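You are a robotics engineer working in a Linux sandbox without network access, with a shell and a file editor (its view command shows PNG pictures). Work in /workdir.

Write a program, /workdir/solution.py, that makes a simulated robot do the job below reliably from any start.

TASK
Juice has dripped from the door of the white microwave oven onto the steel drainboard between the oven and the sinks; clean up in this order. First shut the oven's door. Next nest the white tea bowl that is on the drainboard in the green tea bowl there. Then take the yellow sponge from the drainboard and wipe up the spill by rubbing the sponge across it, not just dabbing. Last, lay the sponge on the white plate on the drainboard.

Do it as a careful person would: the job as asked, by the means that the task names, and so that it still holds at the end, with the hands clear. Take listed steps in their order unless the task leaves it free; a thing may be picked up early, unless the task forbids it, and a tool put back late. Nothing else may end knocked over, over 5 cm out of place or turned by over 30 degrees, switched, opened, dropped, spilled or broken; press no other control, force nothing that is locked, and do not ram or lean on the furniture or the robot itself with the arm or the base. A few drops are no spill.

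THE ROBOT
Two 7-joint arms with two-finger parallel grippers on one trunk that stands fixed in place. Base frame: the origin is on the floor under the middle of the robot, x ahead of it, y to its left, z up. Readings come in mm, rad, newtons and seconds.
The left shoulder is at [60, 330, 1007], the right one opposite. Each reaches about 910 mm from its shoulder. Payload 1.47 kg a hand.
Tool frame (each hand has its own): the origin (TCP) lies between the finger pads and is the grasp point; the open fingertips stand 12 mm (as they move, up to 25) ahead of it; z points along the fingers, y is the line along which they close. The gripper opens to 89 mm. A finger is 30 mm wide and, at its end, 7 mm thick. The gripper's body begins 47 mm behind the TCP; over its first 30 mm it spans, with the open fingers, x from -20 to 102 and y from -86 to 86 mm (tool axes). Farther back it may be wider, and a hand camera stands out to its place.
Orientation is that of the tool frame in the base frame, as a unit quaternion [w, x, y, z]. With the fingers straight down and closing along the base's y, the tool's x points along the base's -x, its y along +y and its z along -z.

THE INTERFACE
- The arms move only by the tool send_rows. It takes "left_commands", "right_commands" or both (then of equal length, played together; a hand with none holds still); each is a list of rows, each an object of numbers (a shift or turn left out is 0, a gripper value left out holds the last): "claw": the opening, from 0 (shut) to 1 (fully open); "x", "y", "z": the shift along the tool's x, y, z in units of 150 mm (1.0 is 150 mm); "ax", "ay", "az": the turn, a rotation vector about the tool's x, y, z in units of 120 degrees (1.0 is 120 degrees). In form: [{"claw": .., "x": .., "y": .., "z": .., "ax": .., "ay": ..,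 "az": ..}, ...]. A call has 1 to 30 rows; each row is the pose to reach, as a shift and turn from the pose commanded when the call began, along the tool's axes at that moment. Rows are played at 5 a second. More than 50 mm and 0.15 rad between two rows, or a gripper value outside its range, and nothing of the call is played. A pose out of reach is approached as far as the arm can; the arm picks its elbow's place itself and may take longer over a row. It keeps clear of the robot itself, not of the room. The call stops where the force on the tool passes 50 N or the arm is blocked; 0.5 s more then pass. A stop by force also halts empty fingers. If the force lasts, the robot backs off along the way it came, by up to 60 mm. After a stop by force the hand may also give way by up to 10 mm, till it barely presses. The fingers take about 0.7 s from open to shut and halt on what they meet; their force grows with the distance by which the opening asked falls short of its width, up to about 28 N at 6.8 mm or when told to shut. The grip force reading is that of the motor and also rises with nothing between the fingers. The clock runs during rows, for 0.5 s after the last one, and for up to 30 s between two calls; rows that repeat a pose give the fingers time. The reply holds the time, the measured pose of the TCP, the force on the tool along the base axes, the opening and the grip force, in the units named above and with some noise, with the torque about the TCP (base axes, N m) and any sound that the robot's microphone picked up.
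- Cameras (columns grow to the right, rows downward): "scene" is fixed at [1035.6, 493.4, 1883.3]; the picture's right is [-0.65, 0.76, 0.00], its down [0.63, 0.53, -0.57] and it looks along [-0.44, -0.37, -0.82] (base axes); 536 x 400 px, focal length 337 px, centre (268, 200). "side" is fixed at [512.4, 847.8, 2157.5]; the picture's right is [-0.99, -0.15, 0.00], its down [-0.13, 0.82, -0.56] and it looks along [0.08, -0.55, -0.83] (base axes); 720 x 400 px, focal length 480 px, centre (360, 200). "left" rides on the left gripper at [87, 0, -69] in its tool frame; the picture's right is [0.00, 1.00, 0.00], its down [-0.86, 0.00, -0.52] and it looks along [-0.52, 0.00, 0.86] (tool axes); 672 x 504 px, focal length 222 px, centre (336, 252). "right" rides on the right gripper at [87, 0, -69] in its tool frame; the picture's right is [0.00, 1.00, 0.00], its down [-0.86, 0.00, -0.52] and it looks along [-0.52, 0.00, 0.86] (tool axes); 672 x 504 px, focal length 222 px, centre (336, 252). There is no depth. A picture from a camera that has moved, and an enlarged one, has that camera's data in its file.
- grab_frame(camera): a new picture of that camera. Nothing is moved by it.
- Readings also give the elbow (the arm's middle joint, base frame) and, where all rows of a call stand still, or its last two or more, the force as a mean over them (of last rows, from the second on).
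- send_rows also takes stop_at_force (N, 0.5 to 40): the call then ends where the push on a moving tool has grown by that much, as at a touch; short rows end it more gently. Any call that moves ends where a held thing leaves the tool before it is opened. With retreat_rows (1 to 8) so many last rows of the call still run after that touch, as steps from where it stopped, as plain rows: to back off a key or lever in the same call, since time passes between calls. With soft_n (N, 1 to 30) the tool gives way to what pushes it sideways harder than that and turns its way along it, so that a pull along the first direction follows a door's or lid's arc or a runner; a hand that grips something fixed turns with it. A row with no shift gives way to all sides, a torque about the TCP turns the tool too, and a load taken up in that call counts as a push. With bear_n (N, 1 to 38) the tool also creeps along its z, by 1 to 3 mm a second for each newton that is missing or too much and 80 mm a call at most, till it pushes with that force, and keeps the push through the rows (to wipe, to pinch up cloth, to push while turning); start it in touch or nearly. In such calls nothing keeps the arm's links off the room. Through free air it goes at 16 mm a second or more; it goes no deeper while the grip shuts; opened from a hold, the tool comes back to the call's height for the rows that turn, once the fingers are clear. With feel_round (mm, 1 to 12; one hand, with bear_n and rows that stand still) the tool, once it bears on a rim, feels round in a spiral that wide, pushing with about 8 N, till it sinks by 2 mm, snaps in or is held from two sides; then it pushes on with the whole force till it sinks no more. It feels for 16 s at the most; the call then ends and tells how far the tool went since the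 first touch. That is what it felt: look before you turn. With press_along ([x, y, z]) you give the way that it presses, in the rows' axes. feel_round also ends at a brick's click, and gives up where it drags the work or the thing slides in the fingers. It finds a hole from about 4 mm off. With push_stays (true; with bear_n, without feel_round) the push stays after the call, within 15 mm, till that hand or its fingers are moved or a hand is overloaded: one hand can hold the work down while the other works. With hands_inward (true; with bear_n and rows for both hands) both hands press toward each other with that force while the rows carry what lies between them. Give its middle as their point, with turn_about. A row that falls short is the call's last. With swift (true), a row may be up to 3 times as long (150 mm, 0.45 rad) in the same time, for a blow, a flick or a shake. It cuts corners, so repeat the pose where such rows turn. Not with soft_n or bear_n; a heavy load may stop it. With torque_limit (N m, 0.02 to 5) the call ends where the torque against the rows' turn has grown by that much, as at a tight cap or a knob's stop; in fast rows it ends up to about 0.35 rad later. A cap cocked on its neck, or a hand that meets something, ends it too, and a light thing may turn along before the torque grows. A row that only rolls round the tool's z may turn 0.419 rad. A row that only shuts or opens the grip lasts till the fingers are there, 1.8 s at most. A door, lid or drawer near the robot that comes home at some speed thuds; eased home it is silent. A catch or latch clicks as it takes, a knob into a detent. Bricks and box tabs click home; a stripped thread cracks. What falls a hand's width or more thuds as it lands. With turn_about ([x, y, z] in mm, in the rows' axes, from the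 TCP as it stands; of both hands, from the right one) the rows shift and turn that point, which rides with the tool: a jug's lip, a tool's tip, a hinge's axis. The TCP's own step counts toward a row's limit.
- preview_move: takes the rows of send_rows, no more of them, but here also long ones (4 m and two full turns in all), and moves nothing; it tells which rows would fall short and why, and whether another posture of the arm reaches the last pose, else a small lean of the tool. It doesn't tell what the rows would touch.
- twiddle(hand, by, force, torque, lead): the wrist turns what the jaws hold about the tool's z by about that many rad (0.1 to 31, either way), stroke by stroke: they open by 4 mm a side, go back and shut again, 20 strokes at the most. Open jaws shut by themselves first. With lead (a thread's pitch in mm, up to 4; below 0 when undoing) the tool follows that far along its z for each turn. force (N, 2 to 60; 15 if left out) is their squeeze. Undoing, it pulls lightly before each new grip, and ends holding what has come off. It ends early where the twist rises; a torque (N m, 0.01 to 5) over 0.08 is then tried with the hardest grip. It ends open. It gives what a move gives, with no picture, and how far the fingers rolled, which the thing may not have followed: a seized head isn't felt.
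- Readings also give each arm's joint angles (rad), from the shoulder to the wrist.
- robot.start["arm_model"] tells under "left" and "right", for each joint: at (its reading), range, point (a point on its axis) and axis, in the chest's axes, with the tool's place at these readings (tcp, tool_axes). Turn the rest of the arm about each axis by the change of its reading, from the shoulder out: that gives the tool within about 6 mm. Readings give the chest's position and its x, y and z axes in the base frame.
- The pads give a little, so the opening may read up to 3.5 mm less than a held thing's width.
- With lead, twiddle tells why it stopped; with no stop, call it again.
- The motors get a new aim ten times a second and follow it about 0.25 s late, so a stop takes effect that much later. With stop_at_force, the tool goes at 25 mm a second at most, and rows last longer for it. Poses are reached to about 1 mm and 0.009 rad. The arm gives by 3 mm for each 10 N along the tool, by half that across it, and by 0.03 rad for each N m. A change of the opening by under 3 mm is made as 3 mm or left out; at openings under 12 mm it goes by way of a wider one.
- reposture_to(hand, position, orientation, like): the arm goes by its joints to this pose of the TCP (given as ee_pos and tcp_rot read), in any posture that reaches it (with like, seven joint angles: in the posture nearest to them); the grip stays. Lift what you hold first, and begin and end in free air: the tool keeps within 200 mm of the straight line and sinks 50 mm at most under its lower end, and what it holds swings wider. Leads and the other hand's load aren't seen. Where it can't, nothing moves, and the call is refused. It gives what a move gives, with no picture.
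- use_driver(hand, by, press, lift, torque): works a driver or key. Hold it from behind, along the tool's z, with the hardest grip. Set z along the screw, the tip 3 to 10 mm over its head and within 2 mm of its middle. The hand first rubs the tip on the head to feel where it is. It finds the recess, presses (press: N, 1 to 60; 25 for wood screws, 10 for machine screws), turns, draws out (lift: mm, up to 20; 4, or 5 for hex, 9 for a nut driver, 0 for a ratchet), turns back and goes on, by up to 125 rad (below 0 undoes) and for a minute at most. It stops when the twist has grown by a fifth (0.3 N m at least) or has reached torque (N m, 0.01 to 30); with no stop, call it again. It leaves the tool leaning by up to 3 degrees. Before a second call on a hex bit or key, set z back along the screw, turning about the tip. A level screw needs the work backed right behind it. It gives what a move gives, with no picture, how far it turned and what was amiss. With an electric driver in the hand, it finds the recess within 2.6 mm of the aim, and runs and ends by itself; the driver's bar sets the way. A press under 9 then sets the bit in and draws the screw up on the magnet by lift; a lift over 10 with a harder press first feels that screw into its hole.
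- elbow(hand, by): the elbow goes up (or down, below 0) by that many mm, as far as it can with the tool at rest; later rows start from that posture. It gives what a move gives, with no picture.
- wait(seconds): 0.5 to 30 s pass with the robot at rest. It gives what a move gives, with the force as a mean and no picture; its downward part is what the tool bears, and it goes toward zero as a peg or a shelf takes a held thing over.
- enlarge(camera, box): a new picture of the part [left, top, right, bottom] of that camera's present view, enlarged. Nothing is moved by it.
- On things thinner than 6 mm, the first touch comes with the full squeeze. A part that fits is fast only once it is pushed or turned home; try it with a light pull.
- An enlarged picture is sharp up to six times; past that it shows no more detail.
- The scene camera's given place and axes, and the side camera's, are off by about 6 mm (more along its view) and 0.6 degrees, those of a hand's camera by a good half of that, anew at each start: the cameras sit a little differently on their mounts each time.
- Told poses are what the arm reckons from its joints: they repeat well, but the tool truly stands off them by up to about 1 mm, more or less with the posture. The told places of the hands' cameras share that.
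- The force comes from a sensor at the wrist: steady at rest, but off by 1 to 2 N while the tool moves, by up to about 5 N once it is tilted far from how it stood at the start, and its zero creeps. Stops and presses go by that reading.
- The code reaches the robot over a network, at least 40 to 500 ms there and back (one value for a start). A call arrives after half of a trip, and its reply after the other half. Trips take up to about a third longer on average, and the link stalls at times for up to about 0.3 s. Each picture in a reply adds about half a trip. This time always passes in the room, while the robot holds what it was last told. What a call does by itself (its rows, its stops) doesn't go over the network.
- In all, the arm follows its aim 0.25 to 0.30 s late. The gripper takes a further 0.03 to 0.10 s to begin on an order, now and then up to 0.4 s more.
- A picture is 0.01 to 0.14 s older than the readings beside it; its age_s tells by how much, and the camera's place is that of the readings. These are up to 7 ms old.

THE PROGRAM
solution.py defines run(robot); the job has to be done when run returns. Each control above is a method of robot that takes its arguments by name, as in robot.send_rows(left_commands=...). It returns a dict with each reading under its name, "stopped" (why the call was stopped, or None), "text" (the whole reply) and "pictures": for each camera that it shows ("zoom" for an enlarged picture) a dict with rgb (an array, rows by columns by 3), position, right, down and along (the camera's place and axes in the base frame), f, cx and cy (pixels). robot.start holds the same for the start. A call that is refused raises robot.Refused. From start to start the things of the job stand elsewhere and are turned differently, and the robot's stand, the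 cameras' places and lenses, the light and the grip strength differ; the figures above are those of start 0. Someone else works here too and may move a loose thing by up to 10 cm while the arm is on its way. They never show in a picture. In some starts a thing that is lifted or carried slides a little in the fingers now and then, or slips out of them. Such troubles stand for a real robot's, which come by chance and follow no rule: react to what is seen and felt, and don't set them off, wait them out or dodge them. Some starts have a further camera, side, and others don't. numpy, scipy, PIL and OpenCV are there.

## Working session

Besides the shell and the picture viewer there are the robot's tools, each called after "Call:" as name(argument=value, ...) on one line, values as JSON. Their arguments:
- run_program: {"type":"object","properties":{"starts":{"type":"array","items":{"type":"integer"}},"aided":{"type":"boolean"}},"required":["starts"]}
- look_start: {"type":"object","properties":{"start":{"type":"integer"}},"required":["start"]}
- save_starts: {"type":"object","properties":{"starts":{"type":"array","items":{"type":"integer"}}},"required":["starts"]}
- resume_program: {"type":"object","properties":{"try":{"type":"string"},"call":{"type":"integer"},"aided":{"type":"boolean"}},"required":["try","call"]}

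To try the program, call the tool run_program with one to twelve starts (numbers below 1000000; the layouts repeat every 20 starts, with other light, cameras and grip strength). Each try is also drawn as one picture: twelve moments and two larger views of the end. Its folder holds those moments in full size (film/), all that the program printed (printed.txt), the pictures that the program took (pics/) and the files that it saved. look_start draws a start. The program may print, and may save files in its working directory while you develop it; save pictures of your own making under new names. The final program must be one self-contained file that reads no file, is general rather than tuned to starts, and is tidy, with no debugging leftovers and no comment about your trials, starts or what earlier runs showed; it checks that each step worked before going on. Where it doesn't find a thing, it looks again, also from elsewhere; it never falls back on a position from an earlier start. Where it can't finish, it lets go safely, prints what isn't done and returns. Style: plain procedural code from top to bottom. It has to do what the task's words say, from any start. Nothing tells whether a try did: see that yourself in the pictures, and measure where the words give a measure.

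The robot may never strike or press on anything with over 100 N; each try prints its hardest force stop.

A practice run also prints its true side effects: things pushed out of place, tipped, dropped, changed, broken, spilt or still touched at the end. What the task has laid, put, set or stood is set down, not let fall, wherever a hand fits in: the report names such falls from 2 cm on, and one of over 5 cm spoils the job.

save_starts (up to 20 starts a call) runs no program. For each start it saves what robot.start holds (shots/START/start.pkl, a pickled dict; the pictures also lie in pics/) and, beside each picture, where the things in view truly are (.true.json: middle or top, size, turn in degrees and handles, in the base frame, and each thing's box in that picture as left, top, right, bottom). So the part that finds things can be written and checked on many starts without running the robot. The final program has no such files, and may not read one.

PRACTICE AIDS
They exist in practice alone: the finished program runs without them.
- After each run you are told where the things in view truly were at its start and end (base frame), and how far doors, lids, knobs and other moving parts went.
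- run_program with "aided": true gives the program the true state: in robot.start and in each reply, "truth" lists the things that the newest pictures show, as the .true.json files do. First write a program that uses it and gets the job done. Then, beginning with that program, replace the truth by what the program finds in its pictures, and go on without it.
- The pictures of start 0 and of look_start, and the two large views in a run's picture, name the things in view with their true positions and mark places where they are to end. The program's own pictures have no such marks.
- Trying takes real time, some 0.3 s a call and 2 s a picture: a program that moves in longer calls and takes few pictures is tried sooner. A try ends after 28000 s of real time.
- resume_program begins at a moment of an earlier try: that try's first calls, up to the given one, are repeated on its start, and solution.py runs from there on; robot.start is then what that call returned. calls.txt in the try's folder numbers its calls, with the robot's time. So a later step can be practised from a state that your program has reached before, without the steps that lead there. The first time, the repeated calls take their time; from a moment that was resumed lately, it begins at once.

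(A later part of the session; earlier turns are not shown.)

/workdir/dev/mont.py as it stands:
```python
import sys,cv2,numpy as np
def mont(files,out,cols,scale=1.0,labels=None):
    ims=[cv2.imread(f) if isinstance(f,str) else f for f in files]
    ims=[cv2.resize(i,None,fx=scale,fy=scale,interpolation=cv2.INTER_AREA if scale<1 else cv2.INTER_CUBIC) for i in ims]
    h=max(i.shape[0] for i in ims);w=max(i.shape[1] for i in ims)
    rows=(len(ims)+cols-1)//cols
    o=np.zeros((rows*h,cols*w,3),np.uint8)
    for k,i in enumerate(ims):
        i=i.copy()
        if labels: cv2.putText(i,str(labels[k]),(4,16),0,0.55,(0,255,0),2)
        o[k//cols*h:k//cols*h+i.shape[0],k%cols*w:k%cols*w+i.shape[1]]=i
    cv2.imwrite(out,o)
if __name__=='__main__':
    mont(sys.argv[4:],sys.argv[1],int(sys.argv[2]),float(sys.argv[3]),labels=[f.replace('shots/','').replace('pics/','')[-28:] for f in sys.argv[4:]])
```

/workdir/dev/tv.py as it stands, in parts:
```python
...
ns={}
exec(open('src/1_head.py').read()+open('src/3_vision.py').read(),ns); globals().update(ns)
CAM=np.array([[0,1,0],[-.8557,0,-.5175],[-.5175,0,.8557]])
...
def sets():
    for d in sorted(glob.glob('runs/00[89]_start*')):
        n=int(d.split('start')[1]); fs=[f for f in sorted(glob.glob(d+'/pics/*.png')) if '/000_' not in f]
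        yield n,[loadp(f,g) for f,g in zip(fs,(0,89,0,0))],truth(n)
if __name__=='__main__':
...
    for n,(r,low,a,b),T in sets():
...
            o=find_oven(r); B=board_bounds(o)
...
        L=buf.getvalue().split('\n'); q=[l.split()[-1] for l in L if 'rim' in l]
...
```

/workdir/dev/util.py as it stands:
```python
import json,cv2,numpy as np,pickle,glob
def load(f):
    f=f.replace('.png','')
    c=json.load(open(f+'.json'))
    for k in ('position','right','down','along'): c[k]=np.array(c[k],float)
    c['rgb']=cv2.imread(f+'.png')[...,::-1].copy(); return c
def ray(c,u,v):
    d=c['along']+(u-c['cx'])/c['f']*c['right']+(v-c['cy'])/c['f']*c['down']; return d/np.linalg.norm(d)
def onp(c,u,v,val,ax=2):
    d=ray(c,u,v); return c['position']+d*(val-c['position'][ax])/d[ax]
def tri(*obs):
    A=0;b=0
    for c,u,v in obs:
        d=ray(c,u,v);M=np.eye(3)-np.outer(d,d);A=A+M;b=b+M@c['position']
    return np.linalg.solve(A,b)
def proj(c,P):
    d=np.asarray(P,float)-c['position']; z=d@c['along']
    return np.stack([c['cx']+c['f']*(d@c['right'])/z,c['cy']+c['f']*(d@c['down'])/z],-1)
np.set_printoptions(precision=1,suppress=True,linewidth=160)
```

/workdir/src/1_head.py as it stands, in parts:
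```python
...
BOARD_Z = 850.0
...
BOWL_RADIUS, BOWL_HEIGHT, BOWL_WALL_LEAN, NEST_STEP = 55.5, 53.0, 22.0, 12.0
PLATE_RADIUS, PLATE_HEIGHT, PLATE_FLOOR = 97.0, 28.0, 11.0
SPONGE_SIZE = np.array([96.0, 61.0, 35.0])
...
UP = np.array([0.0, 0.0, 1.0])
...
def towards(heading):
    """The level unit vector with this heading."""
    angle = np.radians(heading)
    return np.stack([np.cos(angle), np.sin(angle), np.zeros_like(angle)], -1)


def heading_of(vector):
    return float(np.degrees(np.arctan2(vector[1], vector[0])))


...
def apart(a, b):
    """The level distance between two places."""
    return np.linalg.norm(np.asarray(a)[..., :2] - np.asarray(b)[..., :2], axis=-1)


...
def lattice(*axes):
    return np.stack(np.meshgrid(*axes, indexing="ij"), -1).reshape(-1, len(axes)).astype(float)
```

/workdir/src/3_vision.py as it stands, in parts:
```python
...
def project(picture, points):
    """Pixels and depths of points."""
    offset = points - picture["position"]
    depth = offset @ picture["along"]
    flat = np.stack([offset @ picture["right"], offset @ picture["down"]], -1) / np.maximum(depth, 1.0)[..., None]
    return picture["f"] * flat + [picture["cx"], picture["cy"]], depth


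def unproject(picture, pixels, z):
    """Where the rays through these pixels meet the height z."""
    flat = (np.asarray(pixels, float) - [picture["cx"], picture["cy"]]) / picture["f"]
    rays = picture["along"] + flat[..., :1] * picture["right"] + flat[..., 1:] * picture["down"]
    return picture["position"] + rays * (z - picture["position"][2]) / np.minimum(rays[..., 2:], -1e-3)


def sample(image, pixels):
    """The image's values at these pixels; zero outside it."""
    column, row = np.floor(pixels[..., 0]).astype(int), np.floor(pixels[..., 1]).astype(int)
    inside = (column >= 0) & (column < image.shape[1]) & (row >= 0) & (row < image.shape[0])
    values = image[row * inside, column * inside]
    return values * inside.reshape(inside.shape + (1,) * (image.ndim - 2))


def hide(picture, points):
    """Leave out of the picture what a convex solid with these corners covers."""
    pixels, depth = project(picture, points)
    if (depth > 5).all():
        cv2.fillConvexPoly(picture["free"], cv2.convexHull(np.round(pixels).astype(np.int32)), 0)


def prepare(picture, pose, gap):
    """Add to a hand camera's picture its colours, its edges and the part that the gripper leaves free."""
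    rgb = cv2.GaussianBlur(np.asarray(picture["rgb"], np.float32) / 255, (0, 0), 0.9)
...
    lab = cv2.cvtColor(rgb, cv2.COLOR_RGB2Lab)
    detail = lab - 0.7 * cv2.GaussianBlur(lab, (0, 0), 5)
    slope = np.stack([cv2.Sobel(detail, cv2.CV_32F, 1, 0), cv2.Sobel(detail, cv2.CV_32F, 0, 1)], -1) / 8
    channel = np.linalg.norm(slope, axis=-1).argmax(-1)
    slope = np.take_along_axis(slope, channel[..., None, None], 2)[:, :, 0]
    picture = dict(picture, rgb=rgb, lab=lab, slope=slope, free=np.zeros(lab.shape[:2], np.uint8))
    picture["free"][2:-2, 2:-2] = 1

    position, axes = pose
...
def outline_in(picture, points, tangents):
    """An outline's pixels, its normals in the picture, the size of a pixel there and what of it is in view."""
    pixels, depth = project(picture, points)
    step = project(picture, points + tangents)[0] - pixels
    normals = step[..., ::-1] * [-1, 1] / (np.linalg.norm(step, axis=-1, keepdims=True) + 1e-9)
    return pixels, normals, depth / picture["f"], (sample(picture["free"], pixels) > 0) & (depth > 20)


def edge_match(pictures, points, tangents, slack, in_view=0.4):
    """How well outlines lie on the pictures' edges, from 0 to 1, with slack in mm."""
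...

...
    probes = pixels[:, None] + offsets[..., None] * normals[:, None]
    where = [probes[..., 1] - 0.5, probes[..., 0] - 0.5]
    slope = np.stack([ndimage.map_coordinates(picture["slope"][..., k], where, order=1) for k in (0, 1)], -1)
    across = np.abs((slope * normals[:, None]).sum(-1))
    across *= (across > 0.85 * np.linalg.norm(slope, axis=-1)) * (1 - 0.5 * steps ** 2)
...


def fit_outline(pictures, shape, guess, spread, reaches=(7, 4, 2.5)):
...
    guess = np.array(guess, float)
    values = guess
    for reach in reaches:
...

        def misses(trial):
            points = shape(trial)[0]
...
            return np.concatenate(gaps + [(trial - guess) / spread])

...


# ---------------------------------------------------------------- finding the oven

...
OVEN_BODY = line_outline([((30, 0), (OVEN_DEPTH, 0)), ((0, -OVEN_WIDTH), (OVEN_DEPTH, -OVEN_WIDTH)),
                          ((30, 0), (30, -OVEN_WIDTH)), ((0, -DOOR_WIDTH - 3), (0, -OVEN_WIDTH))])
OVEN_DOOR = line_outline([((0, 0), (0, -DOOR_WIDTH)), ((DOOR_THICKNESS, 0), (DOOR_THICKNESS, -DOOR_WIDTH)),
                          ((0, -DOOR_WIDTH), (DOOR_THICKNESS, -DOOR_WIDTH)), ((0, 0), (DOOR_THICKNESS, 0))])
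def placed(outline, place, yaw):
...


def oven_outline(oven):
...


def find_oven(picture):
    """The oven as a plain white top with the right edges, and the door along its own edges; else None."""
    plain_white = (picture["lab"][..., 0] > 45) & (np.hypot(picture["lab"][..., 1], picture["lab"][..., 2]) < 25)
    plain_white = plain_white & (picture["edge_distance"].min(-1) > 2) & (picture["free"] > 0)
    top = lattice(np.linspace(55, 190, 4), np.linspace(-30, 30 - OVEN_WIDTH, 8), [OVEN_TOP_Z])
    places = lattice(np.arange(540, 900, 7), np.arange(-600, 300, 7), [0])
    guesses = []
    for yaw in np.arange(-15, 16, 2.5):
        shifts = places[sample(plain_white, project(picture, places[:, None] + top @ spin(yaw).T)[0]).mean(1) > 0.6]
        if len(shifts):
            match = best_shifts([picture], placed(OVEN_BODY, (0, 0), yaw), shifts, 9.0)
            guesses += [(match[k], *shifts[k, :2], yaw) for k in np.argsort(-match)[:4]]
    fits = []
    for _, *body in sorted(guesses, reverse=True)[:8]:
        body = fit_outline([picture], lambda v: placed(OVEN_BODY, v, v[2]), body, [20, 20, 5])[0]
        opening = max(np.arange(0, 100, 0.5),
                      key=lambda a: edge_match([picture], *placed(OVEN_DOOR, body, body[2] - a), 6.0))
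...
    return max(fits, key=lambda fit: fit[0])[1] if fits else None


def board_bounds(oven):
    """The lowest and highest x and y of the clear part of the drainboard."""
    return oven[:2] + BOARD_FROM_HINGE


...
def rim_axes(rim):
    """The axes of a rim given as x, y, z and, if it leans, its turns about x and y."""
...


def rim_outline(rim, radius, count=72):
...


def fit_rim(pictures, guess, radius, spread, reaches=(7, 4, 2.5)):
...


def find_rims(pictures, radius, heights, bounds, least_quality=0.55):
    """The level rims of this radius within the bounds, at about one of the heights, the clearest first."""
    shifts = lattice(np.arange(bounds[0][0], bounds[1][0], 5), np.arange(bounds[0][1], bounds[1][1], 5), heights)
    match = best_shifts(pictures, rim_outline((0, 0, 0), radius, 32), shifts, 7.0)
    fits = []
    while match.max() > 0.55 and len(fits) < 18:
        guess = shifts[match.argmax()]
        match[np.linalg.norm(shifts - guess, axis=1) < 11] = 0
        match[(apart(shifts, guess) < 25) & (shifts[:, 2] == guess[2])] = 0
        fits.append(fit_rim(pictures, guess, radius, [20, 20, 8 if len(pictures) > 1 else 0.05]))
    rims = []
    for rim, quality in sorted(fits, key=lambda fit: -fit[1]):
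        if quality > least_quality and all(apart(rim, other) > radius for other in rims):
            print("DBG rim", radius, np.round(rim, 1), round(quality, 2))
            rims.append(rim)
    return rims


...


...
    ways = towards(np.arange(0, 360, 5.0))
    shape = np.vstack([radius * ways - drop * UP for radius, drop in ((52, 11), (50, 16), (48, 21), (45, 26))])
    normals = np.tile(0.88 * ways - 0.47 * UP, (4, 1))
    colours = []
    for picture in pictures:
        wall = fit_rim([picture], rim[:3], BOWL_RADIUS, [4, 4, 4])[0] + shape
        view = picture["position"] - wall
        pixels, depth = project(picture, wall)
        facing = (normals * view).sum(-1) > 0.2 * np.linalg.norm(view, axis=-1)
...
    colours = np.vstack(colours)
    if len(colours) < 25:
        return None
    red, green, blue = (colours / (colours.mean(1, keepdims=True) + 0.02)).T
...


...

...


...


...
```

```bash
cd /workdir; python3 - <<'E'
s=open('src/3_vision.py').read()
a=s.index("def fit_outline"); b=s.index("# ---------------------------------------------------------------- finding the oven")
s=s[:a]+'''def nearest_edges(picture, outline, reach):
    """For the points of an outline, the strongest edge within reach (mm) across it."""
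    pixels, normals, scale, visible = outline_in(picture, *outline)
    steps = np.linspace(-1, 1, 25)
    offsets = np.maximum(reach / np.maximum(scale, 0.01), 2.5)[:, None] * steps
    probes = pixels[:, None] + offsets[..., None] * normals[:, None]
    where = [probes[..., 1] - 0.5, probes[..., 0] - 0.5]
    slope = np.stack([ndimage.map_coordinates(picture["slope"][..., k], where, order=1) for k in (0, 1)], -1)
    across = np.abs((slope * normals[:, None]).sum(-1))
    across *= (across > 0.85 * np.linalg.norm(slope, axis=-1)) * (1 - 0.5 * steps ** 2)
    best = np.arange(len(pixels)), across.argmax(1)
    found = visible & (across[best] > 0.7) & (np.abs(steps[best[1]]) < 1)
    close = np.exp(-0.5 * (offsets[best] / np.maximum(1.2 / np.maximum(scale, 0.01), 1.0)) ** 2)
    return {"picture": picture, "found": found, "pixels": probes[best][found], "normals": normals[found],
            "hits": (close * found).sum(), "seen": visible.sum()}


def fit_outline(pictures, shape, guess, spread, reaches=(7, 4, 2.5)):
    """Pull the outline shape(values) onto the nearby edges. Gives the values and a quality from 0 to 1."""
    guess = np.array(guess, float)
    values = guess
    for reach in reaches:
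        targets = [nearest_edges(picture, shape(values), reach) for picture in pictures]

        def misses(trial):
            points = shape(trial)[0]
            gaps = [((project(t["picture"], points[t["found"]])[0] - t["pixels"]) * t["normals"]).sum(-1)
                    for t in targets]
            return np.concatenate(gaps + [(trial - guess) / spread])

        values = optimize.least_squares(misses, values, loss="soft_l1", f_scale=0.7, x_scale=spread).x
    outline = shape(values)
    targets = [nearest_edges(picture, outline, 3.5) for picture in pictures]
    return values, sum(t["hits"] for t in targets) / max(sum(t["seen"] for t in targets), 0.4 * len(outline[0]))


'''+s[b:]
s=s.replace('''    """The top edges of an oven given as hinge x, hinge y, yaw and the door's opening."""
    parts = placed(OVEN_BODY, oven, oven[2]), placed(OVEN_DOOR, oven, oven[2] - oven[3])
    return np.vstack([part[0] for part in parts]), np.vstack([part[1] for part in parts])
''','''    """The top edges of an oven given as hinge x, hinge y, yaw, the door's opening and the top's rise."""
    body, door = placed(OVEN_BODY, oven, oven[2]), placed(OVEN_DOOR, oven, oven[2] - oven[3])
    return np.vstack([body[0], door[0]]) + oven[4] * UP, np.vstack([body[1], door[1]])
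''')
a=s.index("        oven = fit_outline([picture], oven_outline"); b=s.index("def board_bounds")
s=s[:a]+'''        oven, quality = fit_outline([picture], oven_outline, [*body, opening, 0], [20, 20, 5, 5, 4])
        door = [part[len(OVEN_BODY[0]):] for part in oven_outline(oven)]
        if quality > 0.5 and edge_match([picture], *door, 4.0, in_view=0.8) > 0.4:
            fits.append((quality, oven))
    print("DBG oven", [(np.round(f[1], 1), round(f[0], 2)) for f in sorted(fits, key=lambda fit: -fit[0])[:1]])
    return max(fits, key=lambda fit: fit[0])[1] if fits else None


'''+s[b:]
s=s.replace("least_match=0.62","least_quality=0.55").replace("quality > least_match","quality > least_quality")
s=s.replace("len(fits) < 12","len(fits) < 18").replace("0.05], (5, 3, 2)))","0.05]))")
a=s.index("def wall_colour"); b=s.index("def cast_of")
s=s[:a]+'''def hide_bowl(picture, rim):
    axes, ways = rim_axes(rim), towards(np.arange(0, 360, 15.0))
    rings = [(radius + 4) * ways - drop * UP for radius, drop in ((BOWL_RADIUS, -2), (46, 25), (28, BOWL_HEIGHT))]
    hide(picture, rim[:3] + np.vstack(rings) @ axes.T)


def greenness(pictures, rim):
    """How green the outer wall under a rim is, about 0 for a white one; None if too little of it is in view."""
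    ways = towards(np.arange(0, 360, 5.0))
    shape = np.vstack([radius * ways - drop * UP for radius, drop in ((52, 11), (50, 16), (48, 21), (45, 26))])
    normals = np.tile(0.88 * ways - 0.47 * UP, (4, 1))
    colours = []
    for picture in pictures:
        wall = fit_rim([picture], rim[:3], BOWL_RADIUS, [4, 4, 4])[0] + shape
        view = picture["position"] - wall
        pixels, depth = project(picture, wall)
        facing = (normals * view).sum(-1) > 0.2 * np.linalg.norm(view, axis=-1)
        colours.append(sample(picture["rgb"], pixels[facing & (depth > 20) & (sample(picture["free"], pixels) > 0)]))
    colours = np.vstack(colours)
    if len(colours) < 25:
        return None
    red, green, blue = (colours / (colours.mean(1, keepdims=True) + 0.02)).T
    return float(np.percentile(green - np.maximum(red, blue), 75))


# ---------------------------------------------------------------- finding the sponge and the spill

def sponge_corners(centre, axes, margin=0.0):
    """The corners of the sponge's bevelled block."""
    half, signs = SPONGE_SIZE / 2 + margin, lattice([-1, 1], [-1, 1], [-1, 1])
    return centre + np.vstack([signs * (half - bevel) for bevel in 3.0 * (1 - np.eye(3))]) @ axes.T


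def yellow_of(picture):
    red, green, blue = np.moveaxis(picture["rgb"], -1, 0)
    return (green - blue > 0.4 * green) & (green > 0.22) & (np.abs(red - green) < 0.5 * (green - blue))


def sponge_outline(picture, bounds):
    """The largest yellow patch over the board: its middle, and how far it reaches in the directions not cut off."""
    yellow = ndimage.binary_opening(yellow_of(picture) & (picture["free"] > 0), iterations=2)
    labels, count = ndimage.label(yellow)
    best_area, best = 1500.0, None
    for label in range(1, count + 1):
        pixels = np.argwhere(labels == label)[:, ::-1] + 0.5
        middle = unproject(picture, pixels.mean(0), BOARD_Z + 25)
        area = len(pixels) * (project(picture, middle)[1] / picture["f"]) ** 2
        if area > best_area and (middle[:2] > bounds[0] - 20).all() and (middle[:2] < bounds[1] + 20).all():
            best_area, best = area, (middle, pixels)
    if best is None:
        return None
    middle, pixels = best
    ways = towards(np.arange(0, 360, 10.0))[:, :2]
    reach = pixels @ ways.T
    whole = sample(ndimage.binary_erosion(picture["free"], iterations=4), pixels[reach.argmax(0)])
    return {"picture": picture, "middle": middle, "ways": ways[whole], "reach": reach.max(0)[whole] + 0.3}


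def find_sponge(pictures, bounds, floor=BOARD_Z):
    """The sponge's centre and axes (length, width, thickness): lying flat if that fits, else any way. Or None."""
    views = [view for view in (sponge_outline(picture, bounds) for picture in pictures) if view]
    views = [view for view in views if len(view["ways"]) >= 22]
    if not views:
        return None
    middle = np.mean([view["middle"] for view in views], axis=0)

    def axes_of(values):
        return Rotation.from_euler("ZYX", values[3:], degrees=True).as_matrix()

    def misses(values):
        corners, gaps = sponge_corners(values[:3], axes_of(values)), []
        for view in views:
            pixels, depth = project(view["picture"], corners)
            gaps.append(((pixels @ view["ways"].T).max(0) - view["reach"]) * depth.mean() / view["picture"]["f"])
        return np.concatenate(gaps)

    def best_fit(rolls, slack):
        spread, fits = np.array([100, 100, slack, 100, slack, slack]), []
        for yaw, roll in lattice(np.arange(0, 180, 30), rolls):
            guess = np.array([*middle[:2], floor + SPONGE_SIZE[1 if roll == 90 else 2] / 2, yaw, 0, roll])
            fit = optimize.least_squares(lambda v: np.concatenate([misses(v), (v - guess) / spread]), guess, max_nfev=25)
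            fits.append((float(np.sqrt(np.mean(misses(fit.x) ** 2))), fit.x))
        return min(fits, key=lambda fit: fit[0])

    error, values = best_fit([0], 0.05)
    print("DBG sponge", np.round(values, 1), round(error, 2), [len(view["ways"]) for view in views])
    if error > 3.0 and len(views) > 1:
        free_error, free_values = best_fit([-40, 0, 40, 90], 5.0)
        print("DBG sponge free", np.round(free_values, 1), round(free_error, 2))
        if free_error < 0.7 * error:
            error, values = free_error, free_values
    return {"centre": values[:3], "axes": axes_of(values)} if error < 4.5 else None


def juice_in(picture, places):
    """For places on the board: whether each shows juice, and whether it is in view and free of glare."""
    pixels, depth = project(picture, places)
    red, green, blue = sample(picture["rgb"], pixels).T
    visible = (sample(picture["free"], pixels) > 0) & (depth > 20)
    warmth = (red - blue) / (red + 0.05)
    orange = (red - green > 0.25 * (red - blue)) & (red - green < 0.8 * (red - blue))
    return visible & orange & (warmth > np.where(red > 0.85, 0.1, 0.2)), visible & (blue < 0.9)


def find_spill(picture, bounds, cell=2.0):
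    """The patches of juice on the board, each as an array of places, the largest first."""
    xs, ys = np.arange(bounds[0][0], bounds[1][0], cell), np.arange(bounds[0][1], bounds[1][1], cell)
    places = lattice(xs, ys, [BOARD_Z])
    labels, count = ndimage.label(juice_in(picture, places)[0].reshape(len(xs), len(ys)))
    patches = [places[labels.ravel() == label] for label in range(1, count + 1)]
    return sorted((patch for patch in patches if len(patch) >= 3), key=len, reverse=True)


'''
s=s.replace('''    rgb = cv2.GaussianBlur(np.asarray(picture["rgb"], np.float32) / 255, (0, 0), 0.9)
''','''    rgb = cv2.GaussianBlur(np.asarray(picture["rgb"], np.float32) / 255, (0, 0), 0.9)
    light = rgb.mean(-1)
    middling = (light > 0.15) & (light < 0.85)
    rgb = np.clip(rgb / np.median(rgb[middling] / light[middling, None], axis=0), 0, 1)  # without the colour cast
''')
open('src/3_vision.py','w').write(s)
t=open('dev/tv.py').read()
t=t[:t.index("if __name__")]+'''if __name__=='__main__':
    import io,contextlib; ims=[]
    for n,(r,low,a,b),T in sets():
        buf=io.StringIO()
        with contextlib.redirect_stdout(buf):
            o=find_oven(r); B=board_bounds(o)
            rims=find_rims([a,b],BOWL_RADIUS,[903,915,927],B+[[-20,-20],[20,20]])
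            pl=find_rims([a,b],PLATE_RADIUS,[878],B); sp=find_sponge([a,b],B)
        L=buf.getvalue().split('\\n'); q=[l.split()[-1] for l in L if 'rim' in l]
        pv=T['microwave door'][0]['pivot']; tb=[x['centre'] for x in T['tea bowl']]
        print(n,'oven',(o-[pv[0],pv[1],0,30,0]).round(1),L[0][-8:-3],q,[l for l in L if 'sponge' in l][0][-14:],(sp['centre']-T['sponge'][0]['centre']).round(),round(heading_of(sp['axes'][:,0])))
        print('    ',[(list((x-min(tb,key=lambda c:apart(c,x))-[0,0,26]).round().astype(int).tolist()),round(greenness([low,a],x),2)) for x in rims],(pl[0]-T['plate'][0]['centre']-[0,0,14]).round(),end=' ')
        for p in (a,b,r):
            for x in rims: hide_bowl(p,x)
            hide(p,rim_outline(pl[0],PLATE_RADIUS+8)[0])
            S=find_spill(p,B); print([len(x) for x in S][:3],end=' ')
        S=find_spill(b,B)[0]; print((S.min(0)[:2]-o[:2]).round(),(S.max(0)[:2]-o[:2]).round())
'''
open('dev/tv.py','w').write(t)
E
python3 dev/tv.py
```

```text
23 oven [-4.8 -1.2 -0.2  0.2  7.3] (0.89 ['0.86', '0.78', '0.75', '0.57', '0.88']  2.49 [36, 36] [ 5. -2. -0.] 93
     [([-3, 5, 6], -0.01), ([-4, -1, 6], 0.12), ([170, -193, 31], -0.01), ([88, 167, -16], -0.01)] [ 0. -2.  5.] [1277, 17, 12] [1329] [19, 4] [-49. 119.] [ 43. 199.]
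36 oven [-4.1  1.3 -0.3 -0.3  0.9] (0.86 ['0.82', '0.81', '0.81', '0.62', '0.85']  1.95 [36, 36] [ 5.  1. -0.] 93
     [([-2, 0, 4], 0.18), ([2, 2, 0], 0.0), ([71, -226, 27], -0.03), ([-20, 134, -18], -0.02)] [ 2. -1.  4.] [1251, 25, 24] [1291] [63, 31, 3] [-45. 121.] [ 45. 199.]
21 oven [-3.9 -2.6  0.1 -0.1  6.6] (0.86 ['0.78', '0.77', '0.71', '0.79']  1.47 [36, 36] [10.  2. -0.] 94
     [([5, 0, 3], -0.01), ([3, 1, 4], 0.18), ([78, -187, 27], -0.02)] [ 5. -1.  5.] [1274, 55, 34] [1346] [227, 97] [-39. 123.] [ 53. 205.]
22 oven [-6.9 -2.6  0.2  0.1  9.3] (0.89 ['0.74', '0.67', '0.63', '0.62', '0.57', '0.75']  2.29 [36, 36] [ 0. -1. -0.] 94
     [([-6, 2, 5], -0.01), ([-5, -1, 3], 0.16), ([36, 202, -21], -0.04), ([122, -159, 28], -0.02), ([-173, 371, 13], 0.01)] [-3. -1.  4.] [1319, 48, 10] [1368] [970] [-51. 121.] [ 43. 203.]
25 oven [ 0.6  1.3 -0.9 -0.4 -0.4] (0.86 ['0.79', '0.79', '0.73', '0.81']  1.56 [36, 36] [ 1. -5. -1.] 94
     [([1, -4, -1], -0.0), ([-1, -3, 1], 0.12), ([128, -161, 26], -0.02)] [ 2. -5. -0.] [1438, 267, 3] [1474] [1064, 27, 6] [-51. 113.] [ 43. 205.]
26 oven [-2.5 -1.7 -0.4 -0.2 10.1] (0.86 ['0.81', '0.81', '0.75', '0.63', '0.89']  4.62 [36, 36] [-4. -4.  9.] 81
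     [([-2, -3, 3], 0.15), ([0, -2, 1], 0.0), ([149, -247, 29], -0.02), ([61, 111, -15], 0.0)] [ 1. -4.  3.] [1356] [1479] [1147, 499, 3] [-49. 117.] [ 45. 209.]
27 oven [-2.5 -3.8 -0.5 -0.2  4.5] (0.84 ['0.82', '0.8', '0.76', '0.58', '0.76']  2.14 [36, 36] [ 6.  6. -0.] 94
     [([-2, 3, 6], 0.19), ([65, -169, 28], -0.03), ([1, 2, 2], -0.0), ([-36, 186, -2], -0.08)] [-0.  2.  8.] [1360, 94, 5] [1496] [1135, 373, 3] [-49. 125.] [ 47. 215.]
29 oven [-6.4 -1.9  0.2  0.4 11. ] (0.82 ['0.85', '0.8', '0.78', '0.62', '0.57', '0.86']  1.67 [36, 36] [ 4.  3. -0.] 94
     [([-2, 2, 3], 0.17), ([0, 2, 1], -0.0), ([240, -184, 28], -0.02), ([153, 177, -17], -0.07), ([-58, 328, 15], 0.0)] [0. 1. 5.] [1352, 14, 6] [1431] [362, 134] [-45. 123.] [ 49. 213.]
31 oven [-1.2 -3.5 -0.7  0.   8.6] (0.81 ['0.89', '0.88', '0.79', '0.62', '0.84']  2.02 [36, 36] [ 5.  2. -0.] 93
     [([182, -136, 25], -0.04), ([-2, 2, 3], 0.17), ([0, 3, 1], 0.0), ([95, 225, -16], -0.03)] [2. 1. 5.] [1399, 19, 17] [1427] [959] [-53. 127.] [ 41. 215.]
38 oven [-1.  -0.6 -1.  -0.4  8.8] (0.86 ['0.83', '0.82', '0.81', '0.79']  1.63 [36, 36] [-1. -4. -1.] 93
     [([225, -161, 23], -0.03), ([-3, -3, -1], 0.16), ([-2, 0, -1], 0.0)] [-1. -4.  2.] [1319, 149, 66] [1394, 92, 11] [143, 95, 88] [-53. 121.] [ 37. 209.]
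```

```bash
cd /workdir; ls; ls dev src runs | head -80; cat src/1_head.py
```

```text
dev
pics
runs
shots
solution.py
src
start0
dev:
base.py
e1.py
e2.py
e3.py
e4.py
e5.py
e6.py
m1.png
m2.png
mont.py
summ.py
t.py
tv.py
util.py

runs:
002_start0
003_start0
004_start0
005_start0
006_start0
007_start0
008_start23
008_start36
009_start21
009_start22
009_start25
009_start26
009_start27
009_start29
009_start31
009_start38

src:
1_head.py
3_vision.py
"""Shut the oven, nest the tea bowls, wipe up the juice and lay the sponge on the plate.

Lengths are in mm, angles in degrees and forces in N, all in the base frame.
The right hand shuts the door, the left hand does the rest. Things are found with the hand cameras.
"""
import cv2
import numpy as np
from scipy import ndimage, optimize
from scipy.spatial.transform import Rotation

# Measures of the kitchen's things.
BOARD_Z = 850.0
OVEN_TOP_Z, OVEN_WIDTH, OVEN_DEPTH = 1072.0, 448.0, 320.0
DOOR_WIDTH, DOOR_THICKNESS = 343.0, 28.0
BOARD_FROM_HINGE = np.array([[-235.0, 45.0], [255.0, 668.0]])  # clear steel, short of the sink and the bottles
BOWL_RADIUS, BOWL_HEIGHT, BOWL_WALL_LEAN, NEST_STEP = 55.5, 53.0, 22.0, 12.0
PLATE_RADIUS, PLATE_HEIGHT, PLATE_FLOOR = 97.0, 28.0, 11.0
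SPONGE_SIZE = np.array([96.0, 61.0, 35.0])

# Measures of the robot.
FULL_GAP = 89.0
ARM_SPAN = (215.0, 638.0)  # from the shoulder to the wrist
WRIST_BEHIND, WRIST_ASIDE = 247.0, 76.0  # from the TCP to the wrist

UP = np.array([0.0, 0.0, 1.0])


class Unfinished(Exception):
    """A step cannot be completed."""


# ---------------------------------------------------------------- geometry

def towards(heading):
    """The level unit vector with this heading."""
    angle = np.radians(heading)
    return np.stack([np.cos(angle), np.sin(angle), np.zeros_like(angle)], -1)


def heading_of(vector):
    return float(np.degrees(np.arctan2(vector[1], vector[0])))


def spot(place, z):
    return np.array([place[0], place[1], z], float)


def apart(a, b):
    """The level distance between two places."""
    return np.linalg.norm(np.asarray(a)[..., :2] - np.asarray(b)[..., :2], axis=-1)


def spin(angle):
    return Rotation.from_euler("z", angle, degrees=True).as_matrix()


def aim(heading, tilt, roll=0.0):
    """Tool axes for fingers tilted from straight down toward a heading; without roll the camera is on top."""
    tilted = Rotation.from_euler("ZY", [heading, -tilt], degrees=True).as_matrix()
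    return tilted @ np.diag([1.0, -1.0, -1.0]) @ spin(roll)


def fingertip(gap):
    """How far the fingertips stand ahead of the TCP; they swing on 55 mm links."""
    return float(np.sqrt(55.0 ** 2 - (gap / 2 - 9.0) ** 2)) - 30.0


def lattice(*axes):
    return np.stack(np.meshgrid(*axes, indexing="ij"), -1).reshape(-1, len(axes)).astype(float)
```

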